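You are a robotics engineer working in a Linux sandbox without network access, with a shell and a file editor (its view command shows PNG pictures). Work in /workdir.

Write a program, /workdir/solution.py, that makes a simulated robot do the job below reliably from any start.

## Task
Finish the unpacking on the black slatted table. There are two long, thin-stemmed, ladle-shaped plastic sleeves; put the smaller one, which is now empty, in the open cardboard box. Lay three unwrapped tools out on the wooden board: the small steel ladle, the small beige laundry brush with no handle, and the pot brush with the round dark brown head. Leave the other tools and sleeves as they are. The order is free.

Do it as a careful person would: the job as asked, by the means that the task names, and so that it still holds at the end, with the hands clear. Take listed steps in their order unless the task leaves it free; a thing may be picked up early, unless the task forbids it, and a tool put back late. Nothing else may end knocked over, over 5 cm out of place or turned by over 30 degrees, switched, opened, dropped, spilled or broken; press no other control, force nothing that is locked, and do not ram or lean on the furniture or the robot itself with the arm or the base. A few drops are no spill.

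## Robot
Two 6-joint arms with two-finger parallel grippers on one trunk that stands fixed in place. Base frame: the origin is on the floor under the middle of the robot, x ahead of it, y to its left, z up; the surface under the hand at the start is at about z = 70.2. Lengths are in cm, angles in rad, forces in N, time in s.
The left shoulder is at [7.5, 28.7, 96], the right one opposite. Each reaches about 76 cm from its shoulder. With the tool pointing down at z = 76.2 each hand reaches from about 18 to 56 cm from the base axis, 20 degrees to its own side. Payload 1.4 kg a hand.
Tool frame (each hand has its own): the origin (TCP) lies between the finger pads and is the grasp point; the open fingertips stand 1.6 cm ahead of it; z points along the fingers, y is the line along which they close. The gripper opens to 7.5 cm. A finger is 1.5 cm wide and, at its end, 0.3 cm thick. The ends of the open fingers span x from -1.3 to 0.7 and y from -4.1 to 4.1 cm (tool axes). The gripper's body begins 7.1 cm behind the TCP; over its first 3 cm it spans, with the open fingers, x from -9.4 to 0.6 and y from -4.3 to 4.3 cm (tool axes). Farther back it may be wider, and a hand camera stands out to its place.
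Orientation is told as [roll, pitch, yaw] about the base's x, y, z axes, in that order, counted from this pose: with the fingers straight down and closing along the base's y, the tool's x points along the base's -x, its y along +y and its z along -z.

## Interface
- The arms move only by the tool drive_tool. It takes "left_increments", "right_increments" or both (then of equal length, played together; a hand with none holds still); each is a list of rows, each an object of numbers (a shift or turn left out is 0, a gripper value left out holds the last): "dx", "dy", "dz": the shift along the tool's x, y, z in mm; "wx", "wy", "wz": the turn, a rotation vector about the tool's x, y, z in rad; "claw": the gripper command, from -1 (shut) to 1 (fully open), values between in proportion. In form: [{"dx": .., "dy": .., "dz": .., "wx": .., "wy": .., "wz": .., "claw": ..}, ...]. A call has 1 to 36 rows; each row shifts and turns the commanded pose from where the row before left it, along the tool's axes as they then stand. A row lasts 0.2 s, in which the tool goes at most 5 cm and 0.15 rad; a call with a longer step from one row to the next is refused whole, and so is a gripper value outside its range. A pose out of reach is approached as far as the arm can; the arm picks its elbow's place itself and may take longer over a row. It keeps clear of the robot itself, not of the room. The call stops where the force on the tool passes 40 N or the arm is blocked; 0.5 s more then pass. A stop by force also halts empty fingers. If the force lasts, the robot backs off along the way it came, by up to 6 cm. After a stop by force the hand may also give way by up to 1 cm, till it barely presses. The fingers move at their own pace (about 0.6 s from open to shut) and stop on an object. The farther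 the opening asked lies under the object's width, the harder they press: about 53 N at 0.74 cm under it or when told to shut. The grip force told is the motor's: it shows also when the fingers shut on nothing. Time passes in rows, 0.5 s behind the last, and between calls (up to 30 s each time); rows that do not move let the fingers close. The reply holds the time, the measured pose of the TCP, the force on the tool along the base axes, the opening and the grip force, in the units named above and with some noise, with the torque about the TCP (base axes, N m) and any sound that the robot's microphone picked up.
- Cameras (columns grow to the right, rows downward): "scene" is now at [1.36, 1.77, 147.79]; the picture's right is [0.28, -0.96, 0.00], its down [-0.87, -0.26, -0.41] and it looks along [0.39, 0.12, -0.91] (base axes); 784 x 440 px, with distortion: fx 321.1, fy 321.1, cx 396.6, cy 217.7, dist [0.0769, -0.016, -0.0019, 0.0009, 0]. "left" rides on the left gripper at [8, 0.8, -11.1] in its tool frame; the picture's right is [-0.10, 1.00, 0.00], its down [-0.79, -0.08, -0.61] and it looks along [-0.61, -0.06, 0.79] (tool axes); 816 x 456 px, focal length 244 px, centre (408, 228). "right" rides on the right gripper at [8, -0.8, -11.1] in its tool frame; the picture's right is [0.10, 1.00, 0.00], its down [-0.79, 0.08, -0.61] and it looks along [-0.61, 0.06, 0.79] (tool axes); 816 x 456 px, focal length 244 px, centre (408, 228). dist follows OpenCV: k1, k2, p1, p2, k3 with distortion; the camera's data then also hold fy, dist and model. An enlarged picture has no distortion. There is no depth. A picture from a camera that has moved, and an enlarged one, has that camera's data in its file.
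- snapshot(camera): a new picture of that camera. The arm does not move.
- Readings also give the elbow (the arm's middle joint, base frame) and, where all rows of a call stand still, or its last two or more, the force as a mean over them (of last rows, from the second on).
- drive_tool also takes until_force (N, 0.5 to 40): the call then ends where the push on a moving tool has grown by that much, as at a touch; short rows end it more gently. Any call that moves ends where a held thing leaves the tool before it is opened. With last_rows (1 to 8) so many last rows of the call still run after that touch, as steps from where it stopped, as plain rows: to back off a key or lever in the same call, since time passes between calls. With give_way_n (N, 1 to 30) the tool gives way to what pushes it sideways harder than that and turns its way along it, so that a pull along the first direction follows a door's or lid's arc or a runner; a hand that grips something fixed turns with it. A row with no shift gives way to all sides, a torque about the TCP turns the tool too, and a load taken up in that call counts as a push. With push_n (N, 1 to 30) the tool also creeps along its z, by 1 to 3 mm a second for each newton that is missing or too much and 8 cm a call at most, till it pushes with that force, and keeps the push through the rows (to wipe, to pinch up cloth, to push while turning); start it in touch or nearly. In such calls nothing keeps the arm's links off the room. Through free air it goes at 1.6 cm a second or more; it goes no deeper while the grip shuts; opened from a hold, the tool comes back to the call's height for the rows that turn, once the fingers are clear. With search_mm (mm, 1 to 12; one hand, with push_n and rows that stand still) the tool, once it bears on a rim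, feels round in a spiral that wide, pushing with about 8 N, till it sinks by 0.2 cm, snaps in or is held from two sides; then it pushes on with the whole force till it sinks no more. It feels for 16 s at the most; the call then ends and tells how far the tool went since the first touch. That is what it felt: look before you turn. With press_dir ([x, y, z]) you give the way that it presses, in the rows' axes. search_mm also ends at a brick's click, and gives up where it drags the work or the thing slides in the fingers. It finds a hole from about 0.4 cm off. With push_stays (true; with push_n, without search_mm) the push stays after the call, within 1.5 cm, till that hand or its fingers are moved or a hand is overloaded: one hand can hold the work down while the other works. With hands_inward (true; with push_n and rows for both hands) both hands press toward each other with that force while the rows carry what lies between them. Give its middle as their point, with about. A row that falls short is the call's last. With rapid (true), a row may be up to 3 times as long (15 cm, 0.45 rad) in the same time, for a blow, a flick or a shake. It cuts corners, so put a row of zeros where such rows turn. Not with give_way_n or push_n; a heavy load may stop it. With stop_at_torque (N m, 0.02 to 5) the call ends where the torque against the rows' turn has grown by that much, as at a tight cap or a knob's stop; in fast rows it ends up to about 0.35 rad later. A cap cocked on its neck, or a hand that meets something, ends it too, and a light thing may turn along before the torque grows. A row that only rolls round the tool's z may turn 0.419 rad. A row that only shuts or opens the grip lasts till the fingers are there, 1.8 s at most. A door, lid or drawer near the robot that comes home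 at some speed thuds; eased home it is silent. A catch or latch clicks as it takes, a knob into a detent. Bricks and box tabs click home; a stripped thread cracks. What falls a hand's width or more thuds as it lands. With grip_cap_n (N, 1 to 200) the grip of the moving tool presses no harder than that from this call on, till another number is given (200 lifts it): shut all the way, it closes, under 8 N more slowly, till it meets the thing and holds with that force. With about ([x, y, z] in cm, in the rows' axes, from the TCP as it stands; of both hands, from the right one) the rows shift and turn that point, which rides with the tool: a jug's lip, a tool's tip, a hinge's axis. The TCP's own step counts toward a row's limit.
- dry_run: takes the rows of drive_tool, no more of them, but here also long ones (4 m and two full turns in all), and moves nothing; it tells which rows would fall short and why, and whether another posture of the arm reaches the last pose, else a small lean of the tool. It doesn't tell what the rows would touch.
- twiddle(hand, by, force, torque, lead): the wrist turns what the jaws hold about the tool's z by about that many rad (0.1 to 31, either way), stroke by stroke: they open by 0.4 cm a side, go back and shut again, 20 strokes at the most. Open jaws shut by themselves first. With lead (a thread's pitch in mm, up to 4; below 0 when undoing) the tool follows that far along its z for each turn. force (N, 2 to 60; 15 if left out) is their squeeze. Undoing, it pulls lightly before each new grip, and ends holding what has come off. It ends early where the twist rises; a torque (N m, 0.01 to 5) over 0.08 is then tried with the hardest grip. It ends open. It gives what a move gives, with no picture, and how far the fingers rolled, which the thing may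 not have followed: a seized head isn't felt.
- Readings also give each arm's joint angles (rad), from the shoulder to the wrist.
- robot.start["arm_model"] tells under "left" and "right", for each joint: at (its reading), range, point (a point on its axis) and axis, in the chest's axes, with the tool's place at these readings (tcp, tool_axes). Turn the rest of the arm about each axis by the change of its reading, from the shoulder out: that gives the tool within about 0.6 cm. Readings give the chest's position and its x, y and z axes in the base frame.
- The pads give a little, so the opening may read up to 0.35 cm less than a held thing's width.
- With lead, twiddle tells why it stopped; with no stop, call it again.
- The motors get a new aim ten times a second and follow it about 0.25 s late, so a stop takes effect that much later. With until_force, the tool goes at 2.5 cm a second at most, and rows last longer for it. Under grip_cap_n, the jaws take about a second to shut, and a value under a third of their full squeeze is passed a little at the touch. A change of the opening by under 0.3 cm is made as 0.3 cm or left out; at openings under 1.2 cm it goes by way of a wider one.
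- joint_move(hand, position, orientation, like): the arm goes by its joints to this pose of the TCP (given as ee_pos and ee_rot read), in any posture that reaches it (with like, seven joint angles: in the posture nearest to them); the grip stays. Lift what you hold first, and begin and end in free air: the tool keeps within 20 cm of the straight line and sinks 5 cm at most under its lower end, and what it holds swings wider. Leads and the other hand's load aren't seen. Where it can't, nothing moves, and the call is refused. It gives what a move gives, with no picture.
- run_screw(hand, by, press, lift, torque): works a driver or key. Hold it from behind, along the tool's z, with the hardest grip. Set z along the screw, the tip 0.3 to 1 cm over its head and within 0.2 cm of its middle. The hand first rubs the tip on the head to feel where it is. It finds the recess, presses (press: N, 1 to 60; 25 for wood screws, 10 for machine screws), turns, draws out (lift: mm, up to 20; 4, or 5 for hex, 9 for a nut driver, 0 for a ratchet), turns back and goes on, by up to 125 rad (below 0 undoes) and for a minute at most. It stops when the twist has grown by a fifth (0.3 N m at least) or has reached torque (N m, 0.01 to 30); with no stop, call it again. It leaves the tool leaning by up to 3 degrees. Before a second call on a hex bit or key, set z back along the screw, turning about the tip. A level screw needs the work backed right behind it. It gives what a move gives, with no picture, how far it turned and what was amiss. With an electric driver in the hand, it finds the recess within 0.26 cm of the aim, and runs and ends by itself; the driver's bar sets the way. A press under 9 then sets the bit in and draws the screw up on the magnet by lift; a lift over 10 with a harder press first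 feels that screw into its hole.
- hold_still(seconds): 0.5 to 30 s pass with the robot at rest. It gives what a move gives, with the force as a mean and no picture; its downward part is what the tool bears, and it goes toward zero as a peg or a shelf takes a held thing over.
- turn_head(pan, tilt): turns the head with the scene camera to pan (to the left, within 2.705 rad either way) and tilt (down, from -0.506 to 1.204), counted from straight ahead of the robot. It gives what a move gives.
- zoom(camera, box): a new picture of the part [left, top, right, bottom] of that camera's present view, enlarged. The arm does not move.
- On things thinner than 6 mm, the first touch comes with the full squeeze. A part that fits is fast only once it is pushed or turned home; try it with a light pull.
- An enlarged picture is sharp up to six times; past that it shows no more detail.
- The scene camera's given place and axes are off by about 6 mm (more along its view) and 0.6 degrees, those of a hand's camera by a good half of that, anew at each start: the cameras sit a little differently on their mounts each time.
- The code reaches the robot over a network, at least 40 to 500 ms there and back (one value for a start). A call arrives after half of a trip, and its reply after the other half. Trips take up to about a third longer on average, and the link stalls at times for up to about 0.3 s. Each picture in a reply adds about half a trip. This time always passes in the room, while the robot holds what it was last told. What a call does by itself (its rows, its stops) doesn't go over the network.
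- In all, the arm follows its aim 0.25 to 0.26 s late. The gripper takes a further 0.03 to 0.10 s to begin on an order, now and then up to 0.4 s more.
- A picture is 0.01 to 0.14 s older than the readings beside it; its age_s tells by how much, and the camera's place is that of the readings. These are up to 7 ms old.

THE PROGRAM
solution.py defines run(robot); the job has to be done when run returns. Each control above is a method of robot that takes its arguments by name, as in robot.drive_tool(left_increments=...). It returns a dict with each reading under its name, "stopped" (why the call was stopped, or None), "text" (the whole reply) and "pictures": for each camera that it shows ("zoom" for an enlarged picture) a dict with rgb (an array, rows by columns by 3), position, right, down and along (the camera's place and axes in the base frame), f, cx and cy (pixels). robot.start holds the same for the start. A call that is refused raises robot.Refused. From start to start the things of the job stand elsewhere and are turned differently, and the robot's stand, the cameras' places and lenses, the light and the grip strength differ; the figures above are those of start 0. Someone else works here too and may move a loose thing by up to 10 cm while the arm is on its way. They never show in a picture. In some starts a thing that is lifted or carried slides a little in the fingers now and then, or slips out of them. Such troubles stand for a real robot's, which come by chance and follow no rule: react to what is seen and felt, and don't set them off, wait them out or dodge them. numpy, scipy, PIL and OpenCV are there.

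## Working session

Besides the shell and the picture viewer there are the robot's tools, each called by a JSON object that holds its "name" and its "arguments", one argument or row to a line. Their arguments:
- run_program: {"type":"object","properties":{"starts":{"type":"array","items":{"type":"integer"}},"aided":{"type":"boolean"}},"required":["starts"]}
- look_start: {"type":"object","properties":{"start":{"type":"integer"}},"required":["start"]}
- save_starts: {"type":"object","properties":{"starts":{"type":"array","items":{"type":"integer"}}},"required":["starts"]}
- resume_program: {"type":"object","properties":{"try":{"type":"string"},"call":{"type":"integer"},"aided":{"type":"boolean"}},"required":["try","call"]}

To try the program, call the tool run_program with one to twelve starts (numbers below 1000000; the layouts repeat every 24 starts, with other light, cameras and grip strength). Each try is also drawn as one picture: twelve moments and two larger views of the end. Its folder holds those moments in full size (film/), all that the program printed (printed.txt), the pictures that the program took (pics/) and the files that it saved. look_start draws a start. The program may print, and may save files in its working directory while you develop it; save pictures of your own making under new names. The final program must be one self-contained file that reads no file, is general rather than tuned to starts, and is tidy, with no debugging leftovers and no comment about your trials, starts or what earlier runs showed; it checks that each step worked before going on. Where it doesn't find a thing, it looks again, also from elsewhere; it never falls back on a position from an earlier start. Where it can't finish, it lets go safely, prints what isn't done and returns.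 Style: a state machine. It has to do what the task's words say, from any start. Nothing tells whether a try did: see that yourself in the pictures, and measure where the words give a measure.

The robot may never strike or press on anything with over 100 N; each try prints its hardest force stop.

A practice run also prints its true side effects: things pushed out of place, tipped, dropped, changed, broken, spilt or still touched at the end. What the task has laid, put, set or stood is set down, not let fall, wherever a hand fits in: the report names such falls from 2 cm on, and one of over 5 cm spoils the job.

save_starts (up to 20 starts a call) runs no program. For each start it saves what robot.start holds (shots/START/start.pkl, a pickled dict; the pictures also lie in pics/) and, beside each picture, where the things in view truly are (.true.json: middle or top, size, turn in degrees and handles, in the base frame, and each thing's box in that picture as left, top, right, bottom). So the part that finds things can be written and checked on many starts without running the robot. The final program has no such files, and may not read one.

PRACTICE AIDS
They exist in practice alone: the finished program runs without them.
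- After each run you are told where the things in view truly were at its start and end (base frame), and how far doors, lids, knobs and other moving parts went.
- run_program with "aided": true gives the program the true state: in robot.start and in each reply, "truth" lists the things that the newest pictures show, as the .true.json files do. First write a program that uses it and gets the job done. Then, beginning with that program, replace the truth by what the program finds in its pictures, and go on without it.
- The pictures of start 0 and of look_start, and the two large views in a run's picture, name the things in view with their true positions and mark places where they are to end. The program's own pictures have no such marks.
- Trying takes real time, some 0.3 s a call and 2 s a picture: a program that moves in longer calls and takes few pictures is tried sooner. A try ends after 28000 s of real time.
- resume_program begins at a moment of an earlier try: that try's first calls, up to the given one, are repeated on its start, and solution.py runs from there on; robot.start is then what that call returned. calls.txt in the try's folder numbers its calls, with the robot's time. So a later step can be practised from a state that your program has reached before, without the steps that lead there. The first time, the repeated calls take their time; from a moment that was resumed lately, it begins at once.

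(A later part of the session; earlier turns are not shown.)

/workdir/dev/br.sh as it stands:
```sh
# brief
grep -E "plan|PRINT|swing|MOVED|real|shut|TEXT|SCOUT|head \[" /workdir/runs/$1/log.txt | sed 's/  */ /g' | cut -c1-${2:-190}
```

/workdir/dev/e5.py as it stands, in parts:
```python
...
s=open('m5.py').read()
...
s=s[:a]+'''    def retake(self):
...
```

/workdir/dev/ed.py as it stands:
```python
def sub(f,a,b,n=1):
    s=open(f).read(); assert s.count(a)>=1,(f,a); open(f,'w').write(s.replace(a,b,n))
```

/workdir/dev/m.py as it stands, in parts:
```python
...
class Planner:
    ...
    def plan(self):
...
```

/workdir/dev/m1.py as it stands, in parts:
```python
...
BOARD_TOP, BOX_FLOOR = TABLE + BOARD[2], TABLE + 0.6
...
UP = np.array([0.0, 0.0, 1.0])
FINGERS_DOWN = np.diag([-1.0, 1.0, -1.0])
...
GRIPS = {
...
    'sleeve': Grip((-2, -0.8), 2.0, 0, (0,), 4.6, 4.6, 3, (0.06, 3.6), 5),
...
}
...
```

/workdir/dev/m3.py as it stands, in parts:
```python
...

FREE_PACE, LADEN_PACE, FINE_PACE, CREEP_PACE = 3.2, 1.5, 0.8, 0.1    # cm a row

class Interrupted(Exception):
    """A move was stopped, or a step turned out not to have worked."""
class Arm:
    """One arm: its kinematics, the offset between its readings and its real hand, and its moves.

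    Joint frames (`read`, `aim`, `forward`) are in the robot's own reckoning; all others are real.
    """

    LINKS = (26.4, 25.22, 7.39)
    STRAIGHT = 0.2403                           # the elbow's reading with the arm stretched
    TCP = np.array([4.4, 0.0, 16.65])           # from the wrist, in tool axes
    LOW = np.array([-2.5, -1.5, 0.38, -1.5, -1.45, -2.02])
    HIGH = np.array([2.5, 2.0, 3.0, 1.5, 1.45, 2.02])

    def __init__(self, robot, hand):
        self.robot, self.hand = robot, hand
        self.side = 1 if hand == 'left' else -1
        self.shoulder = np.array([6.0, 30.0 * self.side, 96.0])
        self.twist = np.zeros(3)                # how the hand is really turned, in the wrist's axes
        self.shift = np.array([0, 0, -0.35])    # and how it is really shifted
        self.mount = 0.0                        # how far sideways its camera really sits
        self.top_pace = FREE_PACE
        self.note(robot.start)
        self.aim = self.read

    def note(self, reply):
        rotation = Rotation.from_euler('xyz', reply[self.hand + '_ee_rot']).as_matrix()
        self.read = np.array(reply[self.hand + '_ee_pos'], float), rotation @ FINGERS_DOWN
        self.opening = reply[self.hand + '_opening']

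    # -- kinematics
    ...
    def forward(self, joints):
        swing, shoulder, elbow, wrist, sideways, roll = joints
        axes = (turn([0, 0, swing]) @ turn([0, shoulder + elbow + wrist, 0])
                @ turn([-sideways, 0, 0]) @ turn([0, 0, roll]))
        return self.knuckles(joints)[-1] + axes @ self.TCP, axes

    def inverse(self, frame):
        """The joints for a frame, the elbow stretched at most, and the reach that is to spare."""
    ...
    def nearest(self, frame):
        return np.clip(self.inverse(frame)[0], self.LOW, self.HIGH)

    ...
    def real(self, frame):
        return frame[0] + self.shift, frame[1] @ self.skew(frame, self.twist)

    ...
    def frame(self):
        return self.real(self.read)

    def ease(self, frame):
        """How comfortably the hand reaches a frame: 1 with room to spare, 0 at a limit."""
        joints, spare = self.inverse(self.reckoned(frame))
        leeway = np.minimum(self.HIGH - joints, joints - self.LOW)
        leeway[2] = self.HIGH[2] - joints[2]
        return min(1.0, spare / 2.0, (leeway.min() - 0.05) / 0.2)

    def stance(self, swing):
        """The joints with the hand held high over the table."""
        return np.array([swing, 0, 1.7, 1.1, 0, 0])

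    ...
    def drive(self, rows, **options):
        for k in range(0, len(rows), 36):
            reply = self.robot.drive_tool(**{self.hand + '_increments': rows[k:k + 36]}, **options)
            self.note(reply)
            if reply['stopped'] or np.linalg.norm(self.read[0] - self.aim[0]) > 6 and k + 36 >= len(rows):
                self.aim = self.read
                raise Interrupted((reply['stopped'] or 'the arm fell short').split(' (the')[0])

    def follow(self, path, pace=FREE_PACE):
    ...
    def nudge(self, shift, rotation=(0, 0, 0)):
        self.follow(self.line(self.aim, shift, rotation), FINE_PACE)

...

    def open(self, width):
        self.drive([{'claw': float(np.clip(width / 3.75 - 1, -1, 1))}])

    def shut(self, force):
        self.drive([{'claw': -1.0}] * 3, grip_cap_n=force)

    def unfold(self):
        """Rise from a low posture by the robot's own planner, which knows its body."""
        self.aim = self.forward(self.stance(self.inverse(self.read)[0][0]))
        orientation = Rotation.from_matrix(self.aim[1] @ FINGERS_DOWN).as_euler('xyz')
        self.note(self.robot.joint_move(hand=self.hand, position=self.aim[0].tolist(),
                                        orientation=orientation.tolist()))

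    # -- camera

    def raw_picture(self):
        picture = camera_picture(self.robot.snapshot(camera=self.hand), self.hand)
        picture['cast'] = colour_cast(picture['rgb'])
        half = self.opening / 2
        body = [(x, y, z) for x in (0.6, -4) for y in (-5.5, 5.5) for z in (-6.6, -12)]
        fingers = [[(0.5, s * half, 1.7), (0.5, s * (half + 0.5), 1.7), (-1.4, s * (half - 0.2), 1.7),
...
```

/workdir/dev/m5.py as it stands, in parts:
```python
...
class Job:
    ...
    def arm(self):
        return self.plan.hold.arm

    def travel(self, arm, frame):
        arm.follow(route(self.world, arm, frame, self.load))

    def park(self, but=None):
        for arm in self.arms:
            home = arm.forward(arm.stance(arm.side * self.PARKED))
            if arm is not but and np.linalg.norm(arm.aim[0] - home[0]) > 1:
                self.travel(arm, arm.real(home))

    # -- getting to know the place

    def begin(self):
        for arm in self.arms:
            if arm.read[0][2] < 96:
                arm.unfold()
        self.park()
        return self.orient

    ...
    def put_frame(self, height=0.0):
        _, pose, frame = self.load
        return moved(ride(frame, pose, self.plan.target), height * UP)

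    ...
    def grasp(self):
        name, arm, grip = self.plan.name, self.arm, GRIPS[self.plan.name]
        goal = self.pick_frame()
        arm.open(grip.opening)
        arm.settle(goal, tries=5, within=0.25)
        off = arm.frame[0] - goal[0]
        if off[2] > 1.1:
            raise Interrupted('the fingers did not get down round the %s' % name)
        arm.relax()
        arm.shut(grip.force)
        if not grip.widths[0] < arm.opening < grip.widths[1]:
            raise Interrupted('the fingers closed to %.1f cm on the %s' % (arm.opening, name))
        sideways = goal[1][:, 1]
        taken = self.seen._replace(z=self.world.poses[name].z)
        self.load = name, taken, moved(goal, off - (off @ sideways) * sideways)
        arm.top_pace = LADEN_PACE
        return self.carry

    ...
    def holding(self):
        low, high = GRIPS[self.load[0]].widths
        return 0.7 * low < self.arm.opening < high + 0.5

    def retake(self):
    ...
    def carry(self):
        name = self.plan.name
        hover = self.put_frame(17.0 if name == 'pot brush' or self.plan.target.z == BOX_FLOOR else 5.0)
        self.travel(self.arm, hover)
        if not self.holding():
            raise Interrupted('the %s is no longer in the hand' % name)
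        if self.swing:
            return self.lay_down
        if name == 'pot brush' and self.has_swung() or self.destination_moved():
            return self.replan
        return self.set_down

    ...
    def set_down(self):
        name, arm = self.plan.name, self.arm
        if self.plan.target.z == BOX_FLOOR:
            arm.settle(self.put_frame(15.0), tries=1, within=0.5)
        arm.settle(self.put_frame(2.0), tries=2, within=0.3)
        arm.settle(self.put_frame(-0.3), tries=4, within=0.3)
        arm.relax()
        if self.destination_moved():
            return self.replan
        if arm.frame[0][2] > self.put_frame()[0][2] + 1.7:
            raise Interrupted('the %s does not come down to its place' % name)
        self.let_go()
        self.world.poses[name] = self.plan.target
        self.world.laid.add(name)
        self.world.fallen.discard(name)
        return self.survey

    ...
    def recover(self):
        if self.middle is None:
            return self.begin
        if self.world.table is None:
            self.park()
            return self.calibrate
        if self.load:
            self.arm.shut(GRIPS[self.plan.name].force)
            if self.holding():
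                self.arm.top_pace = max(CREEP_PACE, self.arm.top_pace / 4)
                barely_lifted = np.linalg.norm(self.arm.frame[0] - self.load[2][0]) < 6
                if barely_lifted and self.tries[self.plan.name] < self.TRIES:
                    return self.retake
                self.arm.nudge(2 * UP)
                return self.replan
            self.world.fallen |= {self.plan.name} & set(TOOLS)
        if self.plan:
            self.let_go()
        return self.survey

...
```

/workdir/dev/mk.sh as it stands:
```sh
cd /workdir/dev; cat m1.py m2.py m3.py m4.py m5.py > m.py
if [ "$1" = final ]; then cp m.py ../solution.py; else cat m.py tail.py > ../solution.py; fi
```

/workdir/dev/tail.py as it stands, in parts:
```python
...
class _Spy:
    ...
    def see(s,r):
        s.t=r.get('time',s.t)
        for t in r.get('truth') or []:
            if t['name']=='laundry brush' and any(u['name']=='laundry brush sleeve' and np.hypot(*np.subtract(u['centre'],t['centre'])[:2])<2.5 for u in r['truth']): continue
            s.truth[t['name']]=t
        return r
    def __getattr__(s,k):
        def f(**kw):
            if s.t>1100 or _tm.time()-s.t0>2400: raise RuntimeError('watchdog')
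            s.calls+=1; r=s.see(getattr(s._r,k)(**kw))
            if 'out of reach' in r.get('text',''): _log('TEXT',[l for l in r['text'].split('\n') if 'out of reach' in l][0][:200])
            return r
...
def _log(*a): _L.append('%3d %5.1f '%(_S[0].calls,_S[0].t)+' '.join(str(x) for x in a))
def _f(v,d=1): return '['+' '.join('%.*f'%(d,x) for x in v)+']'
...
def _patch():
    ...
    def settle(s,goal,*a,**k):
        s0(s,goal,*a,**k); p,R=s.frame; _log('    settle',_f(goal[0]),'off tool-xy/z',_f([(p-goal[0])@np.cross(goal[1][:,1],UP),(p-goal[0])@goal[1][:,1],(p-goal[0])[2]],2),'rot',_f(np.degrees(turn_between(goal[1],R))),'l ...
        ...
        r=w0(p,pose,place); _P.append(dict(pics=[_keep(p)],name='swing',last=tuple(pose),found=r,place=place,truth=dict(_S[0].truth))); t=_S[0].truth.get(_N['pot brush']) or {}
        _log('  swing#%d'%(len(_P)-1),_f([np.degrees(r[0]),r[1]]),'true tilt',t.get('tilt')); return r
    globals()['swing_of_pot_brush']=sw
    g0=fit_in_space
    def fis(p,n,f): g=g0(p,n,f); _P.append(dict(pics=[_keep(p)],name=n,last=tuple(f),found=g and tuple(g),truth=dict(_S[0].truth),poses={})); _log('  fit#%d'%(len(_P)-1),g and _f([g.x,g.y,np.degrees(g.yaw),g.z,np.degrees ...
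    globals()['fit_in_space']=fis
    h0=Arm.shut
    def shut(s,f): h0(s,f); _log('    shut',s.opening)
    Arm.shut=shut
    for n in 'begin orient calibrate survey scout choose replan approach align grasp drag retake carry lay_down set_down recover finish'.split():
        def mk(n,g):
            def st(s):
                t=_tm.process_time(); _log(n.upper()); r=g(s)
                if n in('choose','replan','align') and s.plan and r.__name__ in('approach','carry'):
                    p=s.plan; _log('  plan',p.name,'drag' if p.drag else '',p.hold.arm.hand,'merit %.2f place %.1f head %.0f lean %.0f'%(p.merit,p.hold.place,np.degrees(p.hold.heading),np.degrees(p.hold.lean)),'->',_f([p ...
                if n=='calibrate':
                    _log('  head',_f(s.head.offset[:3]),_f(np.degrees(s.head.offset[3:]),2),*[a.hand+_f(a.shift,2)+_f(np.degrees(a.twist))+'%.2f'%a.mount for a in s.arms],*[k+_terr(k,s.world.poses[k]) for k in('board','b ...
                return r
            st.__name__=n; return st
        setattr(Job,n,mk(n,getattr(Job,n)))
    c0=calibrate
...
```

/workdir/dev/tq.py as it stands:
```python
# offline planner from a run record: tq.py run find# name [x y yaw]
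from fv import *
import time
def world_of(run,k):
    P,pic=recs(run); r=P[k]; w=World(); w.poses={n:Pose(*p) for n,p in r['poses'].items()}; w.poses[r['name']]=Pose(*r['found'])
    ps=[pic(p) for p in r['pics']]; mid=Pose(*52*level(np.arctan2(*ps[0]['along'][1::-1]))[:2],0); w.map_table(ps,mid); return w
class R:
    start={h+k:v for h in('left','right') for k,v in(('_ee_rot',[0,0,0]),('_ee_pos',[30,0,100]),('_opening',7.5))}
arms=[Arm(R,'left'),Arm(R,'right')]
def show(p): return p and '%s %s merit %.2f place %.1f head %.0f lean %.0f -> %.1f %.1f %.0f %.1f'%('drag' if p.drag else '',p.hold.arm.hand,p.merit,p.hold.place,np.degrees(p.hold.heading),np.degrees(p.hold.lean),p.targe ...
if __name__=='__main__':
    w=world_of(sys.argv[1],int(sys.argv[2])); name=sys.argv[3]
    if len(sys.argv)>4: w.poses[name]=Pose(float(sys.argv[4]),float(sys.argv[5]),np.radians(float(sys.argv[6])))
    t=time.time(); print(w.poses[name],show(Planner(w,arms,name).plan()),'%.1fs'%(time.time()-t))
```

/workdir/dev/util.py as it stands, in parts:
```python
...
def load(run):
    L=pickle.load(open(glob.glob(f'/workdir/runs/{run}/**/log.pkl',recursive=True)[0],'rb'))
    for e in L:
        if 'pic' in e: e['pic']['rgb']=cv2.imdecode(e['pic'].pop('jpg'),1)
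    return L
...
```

```bash
cd /workdir/dev; cat > e7.py <<'E'
from ed import sub
sub('m3.py','FREE_PACE, LADEN_PACE, FINE_PACE, CREEP_PACE = 3.2, 1.5, 0.8, 0.1 ','FREE_PACE, LADEN_PACE, FINE_PACE, CREEP_PACE = 3.2, 1.5, 0.8, 0.04 ')
sub('m3.py','''    LOW = np.array([-2.5, -1.5, 0.38, -1.5, -1.45, -2.02])
    HIGH = np.array([2.5, 2.0, 3.0, 1.5, 1.45, 2.02])''','''    LOW = np.array([-2.45, -1.45, 0.38, -1.45, -1.4, -1.97])
    HIGH = np.array([2.45, 1.95, 2.95, 1.45, 1.4, 1.97])''')
sub('m3.py','(leeway.min() - 0.05) / 0.2)','leeway.min() / 0.2)')
sub('m3.py','''        self.top_pace = FREE_PACE
        self.note(robot.start)
''','''        self.top_pace = FREE_PACE
        self.adrift = False                     # whether `aim` may differ from what the motors are told
        self.note(robot.start)
''')
sub('m3.py','''        self.opening = reply[self.hand + '_opening']
''','''        self.opening, self.squeeze = reply[self.hand + '_opening'], reply[self.hand + '_finger_force']
        self.posture = reply[self.hand + '_joint angles']
''')
sub('m3.py','''            if reply['stopped'] or np.linalg.norm(self.read[0] - self.aim[0]) > 6 and k + 36 >= len(rows):
                self.aim = self.read
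                raise Interrupted((reply['stopped'] or 'the arm fell short').split(' (the')[0])
''','''            short = 'out of reach' in reply['text']
            if short or reply['stopped']:
                self.aim = self.read
                self.adrift |= short
                if 'claw' not in rows[0]:
                    raise Interrupted(reply['stopped'] or 'the arm fell short')
''')
sub('m3.py','''    def open(self, width):
        self.drive([{'claw': float(np.clip(width / 3.75 - 1, -1, 1))}])

    def shut(self, force):
        self.drive([{'claw': -1.0}] * 3, grip_cap_n=force)

    def unfold(self):
        """Rise from a low posture by the robot's own planner, which knows its body."""
        self.aim = self.forward(self.stance(self.inverse(self.read)[0][0]))
        orientation = Rotation.from_matrix(self.aim[1] @ FINGERS_DOWN).as_euler('xyz')
        self.note(self.robot.joint_move(hand=self.hand, position=self.aim[0].tolist(),
                                        orientation=orientation.tolist()))
''','''    def open(self, width):
        self.drive([{'claw': float(np.clip(width / 3.75 - 1, -1, 1))}])

    def shut(self, force):
        self.drive([{'claw': -1.0}] * 3, grip_cap_n=force)

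    def pinch(self, force):
        """Close on a film by position, since a capped grip first meets thin things with its full squeeze."""
        for width in (0.19, 0.16, 0.0):
            self.drive([{'claw': width / 3.75 - 1}] * 3, grip_cap_n=200)
            if self.squeeze >= force:
                break

    def stand(self, swing):
        """Go to a stance by the robot's own planner, which knows its body and leaves the aim exact."""
        goal = self.forward(self.stance(swing))
        orientation = Rotation.from_matrix(goal[1] @ FINGERS_DOWN).as_euler('xyz')
        self.note(self.robot.joint_move(hand=self.hand, position=goal[0].tolist(), orientation=orientation.tolist()))
        self.aim, self.adrift = goal, False
''')
sub('m3.py','''        self.posture = reply[self.hand + '_joint angles']
''','')
sub('m5.py','''                self.travel(arm, arm.real(home))
''','''                self.travel(arm, arm.real(home))
                if arm.adrift:
                    arm.stand(arm.side * self.PARKED)
''')
sub('m5.py','                arm.unfold()\n','                arm.stand(arm.nearest(arm.read)[0])\n')
sub('m1.py',"4.6, 4.6, 3, (0.06, 3.6), 5)","4.6, 4.6, 1.5, (0.1, 3.6), 7)")
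sub('m5.py','''        arm.shut(grip.force)
        if not grip.widths[0] < arm.opening < grip.widths[1]:
''','''        (arm.pinch if name == 'sleeve' else arm.shut)(grip.force)
        if not grip.widths[0] < arm.opening < grip.widths[1]:
''')
sub('m5.py','''        return 0.7 * low < self.arm.opening < high + 0.5
''','''        return self.arm.squeeze > 0.5 and 0.7 * low < self.arm.opening < high + 0.5
''')
sub('m5.py','''            self.arm.shut(GRIPS[self.plan.name].force)
            if self.holding():
                self.arm.top_pace = max(CREEP_PACE, self.arm.top_pace / 4)
                barely_lifted = np.linalg.norm(self.arm.frame[0] - self.load[2][0]) < 6
                if barely_lifted and self.tries[self.plan.name] < self.TRIES:
                    return self.retake
                self.arm.nudge(2 * UP)
                return self.replan
''','''            self.arm.note(self.robot.hold_still(seconds=1.0))
            if self.holding():
                self.arm.top_pace = max(CREEP_PACE, self.arm.top_pace / 5)
                barely_lifted = np.linalg.norm(self.arm.frame[0] - self.load[2][0]) < 6
                if barely_lifted and self.tries[self.plan.name] < self.TRIES:
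                    return self.retake
                if self.plan.name == 'sleeve' and np.hypot(*(self.arm.frame[0] - self.put_frame()[0])[:2]) < 5:
                    return self.set_down
                self.arm.nudge(2 * UP)
                return self.replan
''')
sub('m5.py','''        if self.plan.target.z == BOX_FLOOR:
            arm.settle(self.put_frame(15.0), tries=1, within=0.5)
''','''        if self.plan.target.z == BOX_FLOOR:
            above = arm.frame[0][2] - self.put_frame()[0][2]
            arm.settle(self.put_frame(np.clip(above, 2.0, 15.0)), tries=1, within=0.5)
''')
sub('m5.py',"self.put_frame(17.0 if name == 'pot brush' or self.plan.target.z == BOX_FLOOR else 5.0)","self.put_frame(18.0 if name == 'pot brush' or self.plan.target.z == BOX_FLOOR else 5.0)")
sub('tail.py','''            s.truth[t['name']]=t
''','''            o=s.truth.get(t['name'])
            if o and 'sleeve' not in t['name'] and t['name'] not in('sauce ladle','laundry brush','coir pot brush') and np.linalg.norm(np.subtract(o['centre'],t['centre']))>.25: _log('SHIFT',t['name'],_f(np.subtract(t['centre'],o['centre'])),r.get('right_ee_pos'),r.get('left_ee_pos'))
            s.truth[t['name']]=t
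''')
sub('tail.py','''    Arm.shut=shut
''','''    Arm.shut=shut
    p0=Arm.pinch
    def pinch(s,f): p0(s,f); _log('    shut pinch',s.opening,s.squeeze)
    Arm.pinch=pinch
''')
sub('tail.py',"s.t>1100 or _tm.time()-s.t0>2400","s.t>1100 or _tm.time()-s.t0>3600")
E
python3 e7.py; sh mk.sh; sed -i 's/TEXT|/TEXT|SHIFT|/' br.sh; python3 tq.py 034_start15 57 "laundry brush" 2>&1 | tail -3; sed -i "s/('_opening',7.5))/('_opening',7.5),('_finger_force',0))/" tq.py;  python3 tq.py 034_start15 57 "laundry brush"; python3 tq.py 034_start11 44 "pot brush"; cat tpall.sh
```

```text
    self.opening, self.squeeze = reply[self.hand + '_opening'], reply[self.hand + '_finger_force']
                                                                ~~~~~^^^^^^^^^^^^^^^^^^^^^^^^^^^^^
KeyError: 'left_finger_force'
Pose(x=np.float64(73.8931428117981), y=np.float64(-36.22337703227627), yaw=np.float64(1.3892373685427684), z=70.2, pitch=0.0) drag right merit 0.74 place 0.0 head -94 lean 54 -> 62.0 -27.0 60 70.2 1.2s
Pose(x=np.float64(79.21691577258989), y=np.float64(27.879984873680925), yaw=np.float64(0.2626401224401702), z=73.10000000000001, pitch=0.3)  left merit 0.91 place -4.8 head 0 lean 54 -> 40.0 -11.0 0 70.2 3.6s
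export OMP_NUM_THREADS=1; rm -f /tmp/lay*.npy
python tp.py $1 > o1.txt 2>&1 & python tp.py $2 > o2.txt 2>&1; wait; cat o1.txt o2.txt
python -c "
import glob,numpy as np,util
util.sheet([np.load(f) for f in sorted(glob.glob('/tmp/lay*.npy'))],'a',4)"
```

```bash
cd /workdir/dev; cat > e8.py <<'E'
from ed import sub
sub('m3.py','''                if 'claw' not in rows[0]:
''','''                if reply['stopped'] or 'claw' not in rows[0]:
''')
E
python3 e8.py; sh mk.sh; sh tpall.sh "0 2 3 4 5 6 7 8 9 10 11" "12 13 14 15 17 18 19 20 21 22 23" | cut -c1-200
```

```text
0  r 0.88 x0.0 l20>(34,-28,-156) | r 0.99 x2.2 l10>(40,-23,-7) | r 0.45 x-2.0 l28>(35,18,76) | l 0.82 x-4.8 l54>(40,-11,0) r 0.60 x-3.5 l10>(39,-32,14) |  8s
2  Dr 0.93 x0.0 l20>(58,-23,-120) r 0.57 x0.0 l10>(34,-28,166) | r 0.26 x0.5 l10>(35,-23,-173) | r 0.59 x-0.8 l20>(30,18,76) | l 1.46 x-3.5 l46>(38,-11,0) r 0.40 x-6.2 l10>(38,-33,14) |  8s
3  r 0.75 x0.0 l35>(27,-30,71) | r 0.85 x2.2 l-20>(33,-33,36) | r 0.80 x-2.0 l10>(31,17,88) | l 1.47 x-3.5 l46>(38,-17,0) r 0.99 x-3.5 l10>(38,-37,14) |  4s
4  r 0.84 x0.0 l35>(34,-28,-156) | r 0.99 x2.2 l10>(40,-23,-7) | r 0.25 x-2.0 l28>(39,13,-12) | l 1.08 x-4.8 l54>(40,-11,0) r 0.60 x-3.5 l10>(39,-32,14) |  7s
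5  r 0.84 x0.0 l35>(34,-28,-156) | r 0.99 x2.2 l10>(40,-23,-7) | l 0.50 x-2.0 l46>(39,24,65) | l 1.07 x-4.8 l54>(40,-11,0) r 0.60 x-3.5 l10>(39,-32,14) |  8s
6  r 0.85 x0.0 l-20>(29,-33,-156) | r 0.43 x2.2 l-10>(35,-28,-7) | l 0.54 x-2.0 l41>(39,19,74) | l 1.47 x-3.5 l46>(38,-17,0) r 0.60 x-3.5 l10>(34,-37,14) |  8s
7  r 0.81 x0.0 l28>(27,-30,71) | r 0.85 x2.2 l-20>(33,-33,36) | r 0.66 x-2.0 l10>(32,16,71) | l 1.47 x-3.5 l46>(38,-17,0) r 0.99 x-3.5 l10>(38,-37,14) |  4s
8  Dr 0.84 x0.0 l46>(60,-25,122) r 0.92 x0.0 l28>(34,-28,-156) | r 0.99 x2.2 l10>(40,-23,-7) | r 0.17 x-0.8 l35>(35,24,81) | l 1.01 x-4.8 l54>(40,-11,0) r 0.60 x-3.5 l10>(39,-32,14) |  9s
9  r 0.95 x0.0 l20>(34,-23,166) | l 0.42 x0.5 l35>(35,-18,-173) | l 0.49 x-2.0 l20>(28,16,-95) | l 1.29 x-3.5 l41>(40,-9,15) r 0.42 x-6.2 l20>(38,-28,14) |  8s
10 r 0.30 x0.0 l20>(28,-26,138) | r 0.96 x2.2 l0>(35,-18,-7) | l 0.64 x-2.0 l20>(27,22,-76) | l 0.36 x-3.5 l46>(35,-24,-28) |  3s
11 r 0.92 x0.0 l28>(34,-28,-156) | r 0.99 x2.2 l10>(40,-23,-7) | r 0.63 x-2.0 l28>(32,19,66) | l 1.08 x-4.8 l54>(40,-11,0) r 0.60 x-3.5 l10>(39,-32,14) |  8s
12 r 0.75 x0.0 l35>(34,-33,4) | r 0.56 x0.5 l10>(35,-38,174) | r 0.73 x-2.0 l10>(27,17,76) | l 1.47 x-3.5 l46>(38,-17,0) r 0.47 x-4.8 l10>(38,-28,-14) |  9s
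13 r 0.37 x0.0 l41>(28,-28,78) | r 0.88 x2.2 l-20>(35,-23,-7) | r 0.47 x-0.8 l20>(36,15,8) | l 1.19 x-3.5 l41>(36,-11,0) r 0.98 x-3.5 l10>(36,-33,14) |  4s
14 Dr 0.90 x0.0 l28>(56,-21,-68) r 0.99 x0.0 l10>(34,-23,166) | r 0.27 x0.5 l10>(35,-18,-173) | l 0.60 x-2.0 l20>(33,19,-16) | l 1.50 x-3.5 l41>(38,-7,0) r 0.40 x-4.8 l0>(38,-28,14) |  8s
15 Dr 0.90 x0.0 l28>(58,-29,79) r 0.96 x0.0 l0>(29,-33,-156) | r 0.88 x2.2 l-20>(35,-28,-7) | r 0.49 x-2.0 l10>(30,12,104) | l 1.47 x-3.5 l46>(38,-17,0) r 0.60 x-3.5 l10>(34,-37,14) |  9s
17 r 0.85 x0.0 l20>(27,-30,71) | r 0.97 x2.2 l10>(33,-33,36) | r 0.58 x-2.0 l10>(30,13,76) | l 1.47 x-3.5 l46>(38,-17,0) r 0.99 x-3.5 l10>(38,-37,14) |  4s
18 Dr 0.90 x0.0 l28>(60,-23,-135) r 0.95 x0.0 l20>(39,-28,166) | r 0.42 x0.5 l35>(40,-23,-173) | r 0.22 x-2.0 l28>(32,15,84) | l 1.08 x-4.8 l54>(42,-11,0) r 0.40 x-6.2 l10>(43,-33,14) |  9s
19 r 0.59 x0.0 l0>(29,-33,-156) | r 0.88 x2.2 l-20>(35,-28,-7) | r 0.55 x-2.0 l10>(33,17,70) | l 1.47 x-3.5 l46>(38,-17,0) r 0.60 x-3.5 l10>(34,-37,14) |  7s
20 r 0.67 x0.0 l46>(33,-28,-38) | r 0.97 x2.2 l10>(40,-23,-7) | r 0.47 x-0.8 l35>(39,15,-1) | l 1.05 x-4.8 l54>(40,-11,0) r 0.60 x-3.5 l10>(40,-33,14) |  7s
21 Dr 0.90 x0.0 l28>(60,-29,-68) r 0.88 x0.0 l-20>(29,-33,-156) | r 0.88 x2.2 l-20>(35,-28,-7) | r 0.65 x-2.0 l10>(35,16,168) | l 0.91 x-3.5 l41>(36,-17,0) r 0.60 x-3.5 l10>(34,-37,14) |  8s
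22 r 0.33 x0.0 l35>(34,-28,-156) | r 0.99 x2.2 l10>(40,-23,-7) | r 0.35 x-2.0 l28>(34,18,78) | l 1.00 x-4.8 l54>(40,-11,0) r 0.60 x-3.5 l10>(39,-32,14) |  7s
23 Dr 0.84 x0.0 l46>(56,-17,109) r 0.97 x0.0 l10>(34,-23,166) | r 0.19 x2.2 l-10>(34,-28,173) | l 0.80 x-2.0 l28>(35,20,3) | l 0.27 x-3.5 l41>(38,-19,-14) |  4s
```

{"name": "run_program", "arguments": {
  "starts": [1,21,19,15,29,26,28,37],
  "aided": true
}}

```text
start 1: the program ran to its end; ended at 33 s after 12 calls; force stops 0; side effects: none; picture: runs/041_start1/film.png
truly, at the start (base frame, cm): sauce ladle sleeve middle [45.0, -40.1, 70.9]; dispatch carton middle [48.7, -76.2, 76.7], turned -128.0 degrees; sauce ladle middle [71.6, -58.3, 70.5], turned 134.0 degrees; wooden board middle [76.4, -36.8, 71.3], turned 135.0 degrees; laundry brush middle [47.9, -20.4, 71.4], turned -36.0 degrees; coir pot brush middle [10.8, -49.1, 74.6], turned 151.0 degrees; nylon pot brush middle [17.9, -46.0, 73.9], turned 139.0 degrees; laundry brush sleeve middle [33.0, -27.5, 71.8]; ladle sleeve middle [26.4, -30.2, 71.1]; skimmer middle [16.7, -41.0, 71.3], turned 150.0 degrees; sisal pot brush middle [18.2, -44.2, 71.9], turned 144.0 degrees; wok turner middle [17.7, -36.0, 71.1], turned 145.0 degrees; laundry brush middle [32.6, -27.2, 71.4], turned 137.0 degrees; red-handled pot brush middle [13.7, -49.2, 71.6], turned 156.0 degrees; flat brush middle [43.8, -29.6, 71.5], turned 124.0 degrees; flat brush sleeve middle [44.0, -29.9, 71.0]
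truly, at the end (base frame, cm): sauce ladle sleeve middle [45.0, -40.1, 70.9]; dispatch carton middle [48.7, -76.2, 76.7], turned -128.0 degrees; sauce ladle middle [71.6, -58.3, 70.5], turned 134.0 degrees; wooden board middle [76.4, -36.8, 71.3], turned 135.0 degrees; laundry brush middle [47.9, -20.4, 71.4], turned -36.0 degrees; nylon pot brush middle [17.9, -46.0, 73.9], turned 139.0 degrees; red-handled pot brush middle [13.7, -49.2, 71.6], turned 156.0 degrees; sisal pot brush middle [18.2, -44.2, 71.9], turned 144.0 degrees; skimmer middle [16.7, -41.0, 71.3], turned 150.0 degrees; wok turner middle [17.7, -36.0, 71.1], turned 145.0 degrees; ladle sleeve middle [26.4, -30.2, 71.1]; laundry brush sleeve middle [33.0, -27.5, 71.8]
Not done: laundry brush, ladle, sleeve, pot brush.

start 21: the program ran to its end; ended at 444 s after 203 calls; force stops 0; side effects: none; picture: runs/041_start21/film.png
truly, at the start (base frame, cm): sauce ladle sleeve middle [54.9, -8.5, 70.9]; dispatch carton middle [35.3, 15.5, 76.7], turned 168.0 degrees; sauce ladle middle [23.8, -15.8, 70.6], turned -20.0 degrees; wooden board middle [35.0, -33.0, 71.3], turned 0.0 degrees; laundry brush middle [64.6, -30.3, 71.4], turned -68.0 degrees; coir pot brush middle [72.7, 22.1, 74.6], turned 16.0 degrees; paper cup middle [50.5, -45.0, 75.8], turned -90.0 degrees
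truly, at the end (base frame, cm): sauce ladle sleeve middle [37.5, 17.2, 71.9]; dispatch carton middle [34.1, 15.6, 76.7], turned 169.0 degrees; sauce ladle middle [35.4, -27.8, 73.0], turned -7.0 degrees; wooden board middle [35.0, -33.0, 71.3], turned 0.0 degrees; laundry brush middle [27.9, -33.0, 73.6], turned 165.0 degrees; coir pot brush middle [35.5, -37.1, 74.0], turned 14.0 degrees; paper cup middle [50.5, -45.0, 75.8], turned -90.0 degrees
Interrupted in align: the hand does not see the laundry brush
Done: the sleeve is in the box, the tools on the board.

start 19: the program ran to its end; ended at 557 s after 272 calls; force stops 0; side effects: none; picture: runs/041_start19/film.png
truly, at the start (base frame, cm): sauce ladle sleeve middle [54.9, -8.5, 70.9]; dispatch carton middle [32.7, 16.6, 76.7], turned 84.0 degrees; sauce ladle middle [23.8, -13.6, 70.6], turned 12.0 degrees; wooden board middle [35.0, -33.0, 71.3], turned 0.0 degrees; laundry brush middle [55.0, -30.1, 71.4], turned -123.0 degrees; coir pot brush middle [72.7, 22.1, 74.6], turned 16.0 degrees; paper cup middle [50.5, -45.0, 75.8], turned -90.0 degrees
truly, at the end (base frame, cm): sauce ladle sleeve middle [34.5, 17.9, 71.8]; dispatch carton middle [33.9, 16.3, 76.7], turned 84.0 degrees; sauce ladle middle [36.3, -28.5, 73.0], turned -7.0 degrees; wooden board middle [35.0, -33.0, 71.3], turned 0.0 degrees; laundry brush middle [31.2, -33.8, 73.6], turned 153.0 degrees; coir pot brush middle [38.7, -38.6, 74.0], turned 15.0 degrees; paper cup middle [50.5, -45.0, 75.8], turned -90.0 degrees
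Interrupted in carry: stopped in row 10 (right hand): the held thing left the tool; the commanded pose is now the measured one
Done: the sleeve is in the box, the tools on the board.

start 15: the program ran to its end; ended at 461 s after 233 calls; force stops 0; side effects: none; picture: runs/041_start15/film.png
truly, at the start (base frame, cm): sauce ladle sleeve middle [54.9, -8.5, 70.9]; dispatch carton middle [29.7, 11.8, 76.7], turned -90.0 degrees; sauce ladle middle [23.5, -14.1, 70.6], turned -26.0 degrees; wooden board middle [35.0, -33.0, 71.3], turned 0.0 degrees; laundry brush middle [64.0, -34.0, 71.4], turned 79.0 degrees; coir pot brush middle [72.7, 22.1, 74.6], turned 16.0 degrees; paper cup middle [50.5, -45.0, 75.8], turned -90.0 degrees
truly, at the end (base frame, cm): sauce ladle sleeve middle [33.5, 12.6, 71.9]; dispatch carton middle [31.5, 12.4, 76.7], turned -90.0 degrees; sauce ladle middle [36.6, -27.7, 73.0], turned -6.0 degrees; wooden board middle [35.0, -33.0, 71.3], turned 0.0 degrees; laundry brush middle [28.8, -33.1, 73.6], turned -154.0 degrees; coir pot brush middle [39.9, -33.9, 74.0], turned -35.0 degrees; paper cup middle [50.5, -45.0, 75.8], turned -90.0 degrees
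Done: the sleeve is in the box, the tools on the board.

start 29: the program ran to its end; ended at 300 s after 143 calls; force stops 0; side effects: none; picture: runs/041_start29/film.png
truly, at the start (base frame, cm): sauce ladle sleeve middle [59.9, -3.5, 70.9]; dispatch carton middle [38.2, 21.4, 76.7], turned 79.0 degrees; sauce ladle middle [33.1, -9.5, 70.8], turned 19.0 degrees; wooden board middle [40.0, -28.0, 71.3], turned 0.0 degrees; laundry brush middle [67.9, -30.1, 71.4], turned -179.0 degrees; coir pot brush middle [77.7, 27.1, 74.6], turned 16.0 degrees; paper cup middle [55.5, -40.0, 75.8], turned -90.0 degrees
truly, at the end (base frame, cm): sauce ladle sleeve middle [37.7, 21.7, 71.9]; dispatch carton middle [38.2, 21.4, 76.7], turned 79.0 degrees; sauce ladle middle [38.2, -27.6, 73.0], turned -35.0 degrees; wooden board middle [40.0, -28.0, 71.3], turned 0.0 degrees; laundry brush middle [33.1, -30.9, 73.6], turned 137.0 degrees; coir pot brush middle [44.2, -22.6, 74.0], turned -19.0 degrees
Done: the sleeve is in the box, the tools on the board.

start 26: the program ran to its end; ended at 495 s after 249 calls; force stops 0; side effects: none; picture: runs/041_start26/film.png
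truly, at the start (base frame, cm): sauce ladle sleeve middle [54.9, -3.5, 70.9]; dispatch carton middle [29.7, 16.8, 76.7], turned -90.0 degrees; sauce ladle middle [29.5, -14.2, 70.8], turned 180.0 degrees; wooden board middle [35.0, -28.0, 71.3], turned 0.0 degrees; laundry brush middle [57.7, -28.2, 71.4], turned -120.0 degrees; coir pot brush middle [72.7, 27.1, 74.6], turned 16.0 degrees; paper cup middle [50.5, -40.0, 75.8], turned -90.0 degrees
truly, at the end (base frame, cm): sauce ladle sleeve middle [54.7, -2.3, 71.7]; dispatch carton middle [29.7, 16.8, 76.7], turned -90.0 degrees; sauce ladle middle [34.3, -22.4, 73.0], turned -174.0 degrees; wooden board middle [35.0, -28.0, 71.3], turned 0.0 degrees; laundry brush middle [32.8, -28.0, 73.6], turned 154.0 degrees; coir pot brush middle [38.5, -32.2, 74.0], turned 14.0 degrees
Interrupted in grasp: stopped in row 3 (right hand): the held thing left the tool; the commanded pose is now the measured one
Not done: sleeve.

start 28: the program ran to its end; ended at 356 s after 190 calls; force stops 0; side effects: none; picture: runs/041_start28/film.png
truly, at the start (base frame, cm): sauce ladle sleeve middle [59.9, -3.5, 70.9]; dispatch carton middle [37.3, 12.5, 76.7], turned -178.0 degrees; sauce ladle middle [29.0, -10.5, 70.6], turned -16.0 degrees; wooden board middle [40.0, -28.0, 71.3], turned 0.0 degrees; laundry brush middle [66.4, -22.5, 71.4], turned -175.0 degrees; coir pot brush middle [77.7, 27.1, 74.6], turned 16.0 degrees; paper cup middle [55.5, -40.0, 75.8], turned -90.0 degrees
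truly, at the end (base frame, cm): sauce ladle sleeve middle [38.5, 12.1, 71.6]; dispatch carton middle [37.3, 12.5, 76.7], turned -178.0 degrees; sauce ladle middle [38.8, -28.3, 73.0], turned 36.0 degrees; wooden board middle [40.0, -28.0, 71.3], turned 0.0 degrees; laundry brush middle [33.2, -25.4, 73.6], turned 141.0 degrees; coir pot brush middle [44.0, -32.1, 74.0], turned 15.0 degrees
Done: the sleeve is in the box, the tools on the board.

start 37: the program ran to its end; ended at 275 s after 124 calls; force stops 0; side effects: none; picture: runs/041_start37/film.png
truly, at the start (base frame, cm): sauce ladle sleeve middle [54.9, -3.5, 70.9]; dispatch carton middle [34.4, 15.0, 76.7], turned -6.0 degrees; sauce ladle middle [23.3, -9.3, 70.6], turned 9.0 degrees; wooden board middle [35.0, -28.0, 71.3], turned 0.0 degrees; laundry brush middle [65.5, -20.0, 71.4], turned 67.0 degrees; coir pot brush middle [72.7, 27.1, 74.6], turned 16.0 degrees; paper cup middle [50.5, -40.0, 75.8], turned -90.0 degrees
truly, at the end (base frame, cm): sauce ladle sleeve middle [36.5, 15.2, 71.7]; dispatch carton middle [34.0, 16.2, 76.7], turned -6.0 degrees; sauce ladle middle [23.3, -9.3, 70.6], turned 9.0 degrees; wooden board middle [35.0, -28.0, 71.3], turned 0.0 degrees; laundry brush middle [27.9, -28.4, 73.6], turned 76.0 degrees; coir pot brush middle [36.3, -23.9, 74.0], turned -23.0 degrees; paper cup middle [50.5, -40.0, 75.8], turned -90.0 degrees
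Interrupted in set_down: stopped in row 3 (right hand): the held thing left the tool; the commanded pose is now the measured one
Not done: ladle.
```

```bash
cd /workdir/dev && wc -l m1.py m2.py m3.py m4.py m5.py tail.py && cat mk.sh br.sh lg.sh && ls .. | head -50 && ls ../tries 2>/dev/null | tail -20
```

```text
  191 m1.py
  283 m2.py
  285 m3.py
  356 m4.py
  360 m5.py
   91 tail.py
 1566 total
cd /workdir/dev; cat m1.py m2.py m3.py m4.py m5.py > m.py
if [ "$1" = final ]; then cp m.py ../solution.py; else cat m.py tail.py > ../solution.py; fi
# brief
grep -E "plan|PRINT|swing|MOVED|real|shut|TEXT|SHIFT|SCOUT|head \[" /workdir/runs/$1/log.txt | sed 's/  */ /g' | cut -c1-${2:-190}
# usage: lg.sh run from to  (call range)
awk -v a=${2:-0} -v b=${3:-9999} '$1>=a && $1<=b' /workdir/runs/$1/log.txt | grep -v "head \(board\|box\|cup\)" | sed 's/off tool-xy\/z/off/; s/  */ /g' | cut -c1-${4:-150}
dev
pics
runs
shots
solution.py
start0
tab.py
```

```bash
cd /workdir/dev && cat m1.py
```

```text
"""Finish the unpacking: the small sleeve goes in the box, three tools go on the board.

A state machine surveys the table, moves one thing, and surveys again until all is in place.
Lengths are in cm and angles in rad, in the robot's base frame. A "frame" is (position, axes).
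"""
from collections import Counter, namedtuple
from itertools import islice, product

import cv2
import numpy as np
from scipy.ndimage import map_coordinates
from scipy.optimize import least_squares
from scipy.spatial.distance import cdist
from scipy.spatial.transform import Rotation

# ------------------------------------------------------------------ geometry

TABLE = 70.2
BOARD = (12.0, 8.0, 2.2)      # half length, half width, height
BOX = (15.5, 9.5, 13.0)
BOARD_TOP, BOX_FLOOR = TABLE + BOARD[2], TABLE + 0.6
PLATE = (16.0, 42.0, 86.5)    # the plate that carries the arms: front edge, half width, top
UP = np.array([0.0, 0.0, 1.0])
FINGERS_DOWN = np.diag([-1.0, 1.0, -1.0])


def wrap(angle, period=2 * np.pi):
    return (angle + period / 2) % period - period / 2


def ramp(value, zero, one):
    return np.clip((value - zero) / (one - zero), 0, 1)


def turn(vector):
    return cv2.Rodrigues(np.asarray(vector, float))[0]


def turn_between(axes, goal):
    """The rotation vector, along `axes`, that turns them into `goal`."""
    return Rotation.from_matrix(axes.T @ goal).as_rotvec()


def level(yaw):
    return np.array([np.cos(yaw), np.sin(yaw), 0.0])


def attitude(yaw, pitch):
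    return turn([0, 0, yaw]) @ turn([0, -pitch, 0])


def tool_axes(heading, lean):
    """Fingers that close level and lean from straight down toward the heading."""
    return attitude(heading, lean) @ FINGERS_DOWN


def moved(frame, shift):
    return frame[0] + shift, frame[1]


class Pose(namedtuple('Pose', 'x y yaw z pitch', defaults=(TABLE, 0.0))):
    """Where a thing lies: the middle of its underside and the way its long axis points."""

    @property
    def at(self):
        return np.array([self.x, self.y, self.z])

    @property
    def axes(self):
        return attitude(self.yaw, self.pitch)

    def outward(self, points):
        return self.at + np.asarray(points) @ self.axes.T

    def inward(self, points):
        return (np.asarray(points) - self.at) @ self.axes

    def distance(self, other):
        return np.hypot(self.x - other.x, self.y - other.y)


def ride(frame, old, new):
    """Where a frame gets to if it stays fixed to a thing that goes from one pose to another."""
    return new.outward(old.inward(frame[0])), new.axes @ old.axes.T @ frame[1]


# ------------------------------------------------------------------ the things

def hoop(x, half_width, z, half_height):
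    a = np.linspace(0, 2 * np.pi, 12, endpoint=False)
    return np.column_stack([np.full(12, x), half_width * np.cos(a), z + half_height * np.sin(a)])


def oval(x, z, half_length, half_width):
    a = np.linspace(0, 2 * np.pi, 28, endpoint=False)
    return np.column_stack([x + half_length * np.cos(a), half_width * np.sin(a), np.full(28, z)])


def oblong(z, half_length, half_width):
    return np.array([[i * half_length, j * half_width, z] for i, j in product((1, -1), repeat=2)])


def part(look, *outlines):
    return look, np.vstack(outlines)


def row_of_posts(start, end, radius, top):
    count = int(np.hypot(*np.subtract(end, start)) / 1.2) + 2
    return [(x, y, radius, top) for x, y in np.linspace(start, end, count)]


def fence(half_length, half_width, radius, top):
    corners = oblong(0, half_length, half_width)[[0, 1, 3, 2, 0], :2]
    return sum((row_of_posts(a, b, radius, top) for a, b in zip(corners, corners[1:])), [])


# parts: convex pieces and how each looks; posts: the bulk as upright cylinders (x, y, radius, top);
# period: the turn after which it looks the same; cell: map resolution to search at;
# fill: how strongly its inside shows its look; sure: the least score of a real sighting.
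Model = namedtuple('Model', 'parts posts period cell fill sure')
MODELS = {
    'board': Model(
        [part('wood', oblong(0.2, 12, 8), oblong(2.05, 12, 8))],
        fence(11, 7, 1, 2.2) + row_of_posts((-5, 0), (5, 0), 6.5, 2.2),
        np.pi, 0.8, 0.6, 0.55),
    'box': Model(
        [part('wood', oblong(0, 15.3, 9.3), oblong(13, 15.5, 9.5),
              oblong(4.2, 17.4, 9.3), oblong(4.2, 15.3, 11.35))],
        fence(15.3, 9.3, 0.4, 13) + fence(16, 10, 0.5, 10.5) + fence(16.8, 10.8, 0.6, 7),
        np.pi, 0.8, 0.7, 0.55),
    'cup': Model(
        [part('pale', oval(0, 11.2, 4.5, 4.5)),
         part('any', oval(0, 0, 3.1, 3.1), oval(0, 11.2, 4.5, 4.5))],
        [(0, 0, 4.5, 11.2)],
        0.1, 0.4, 0.8, 0.55),
    'sleeve': Model(
        [part('white', hoop(-11.4, 3.5, 1, 1), hoop(-6.3, 3.5, 1.5, 1.5), hoop(-3.8, 1.7, 0.9, 0.9)),
         part('white', hoop(-3.8, 1.6, 0.8, 0.8), hoop(11.2, 1.6, 0.7, 0.7))],
        [(-7.7, 0, 3.8, 3.3)] + row_of_posts((-4, 0), (9.7, 0), 1.6, 1.6)
        + [(-10.4, y, 1, 3.3) for y in (-2.6, 2.6)],
        2 * np.pi, 0.4, 0.8, 0.6),
    'ladle': Model(
        [part('rings', oval(7.8, 2.4, 3.05, 3.05)),
         part('lines', hoop(5, 0.75, 2.2, 0.1), hoop(3, 0.55, 1.9, 0.1)),
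         part('lines', hoop(3, 0.55, 1.9, 0.1), hoop(-9.3, 1, 0.3, 0.1), hoop(-10.8, 0.4, 0.15, 0.1))],
        [(7.8, 0, 3.05, 2.8)] + row_of_posts((4, 0), (-3, 0), 0.7, 2.2) + row_of_posts((-4, 0), (-9.9, 0), 1, 1.3),
        2 * np.pi, 0.28, None, 0.42),
    'laundry brush': Model(
        [part('pale', oval(0, 0.2, 4, 3.2), oval(0, 1, 4, 3.2), oval(0, 2.4, 3.8, 3))],
        [(x, 0, 3.15, 2.4) for x in (-0.9, 0.9)],
        np.pi, 0.4, 0.6, 0.63),
    'pot brush': Model(
        [part('pale', hoop(-8.75, 0.65, 1.6, 0.65), hoop(-8.5, 0.93, 1.6, 0.93), hoop(0.6, 0.88, 1.6, 0.88)),
         part('dark', *(oval(4.6, z, r, r) for z, r in ((0, 3), (0.8, 3.9), (2.3, 3.9), (3, 3))))],
        [(4.7, 0, 4, 3.3)] + row_of_posts((-7.8, 0), (0, 0), 0.95, 2.5),
        2 * np.pi, 0.4, 0.6, 0.45),
}

# places: where along it the fingers may close, best first; height: of the TCP over its underside;
# lead: how far ahead of the TCP they bear on it; skews: by how much they may be off square;
# opening and release: finger gaps to take it and to let it go; force: the squeeze;
# widths: the gaps at which it is held; droop: how far its ends may hang.
Grip = namedtuple('Grip', 'places height lead skews opening release force widths droop')
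GRIPS = {
    'laundry brush': Grip((0,), 2.0, 0.8, (0, -0.2, 0.2), 7.5, 7.5, 25, (5.6, 7.1), 1),
    'ladle': Grip((2.2, 0.5), 2.1, 0, (0,), 4.5, 2.7, 30, (0.6, 2.5), 1.5),
    'sleeve': Grip((-2, -0.8), 2.0, 0, (0,), 4.6, 4.6, 1.5, (0.1, 3.6), 7),
    'pot brush': Grip((-3.5, -4.8, -6.2), 1.8, 0, (0,), 3.9, 2.9, 40, (1.3, 2.5), 13),
}
TOOLS = ('laundry brush', 'ladle', 'pot brush')
PROPPED = dict(z=TABLE + 2.9, pitch=0.3)    # the pot brush with its head on another brush


def posts_of(name, pose):
    """A thing's bulk in the base frame, as rows of x, y, radius, top."""
    posts = np.array(MODELS[name].posts, float)
    tops = pose.outward(posts[:, [0, 1, 3]])
    return np.column_stack([tops[:, :2], posts[:, 2], tops[:, 2]])


def inset(name, pose, holder, size):
    """How far a thing stays inside the outline of the board or box; below zero it sticks out."""
    posts = posts_of(name, pose)
    inside = np.subtract(size[:2], abs(holder.inward(posts[:, [0, 1, 3]])[:, :2]))
    return (inside.min(1) - posts[:, 2]).min()


def gap(posts, others):
    return (cdist(posts[:, :2], others[:, :2]) - posts[:, 2:3] - others[:, 2]).min()
```

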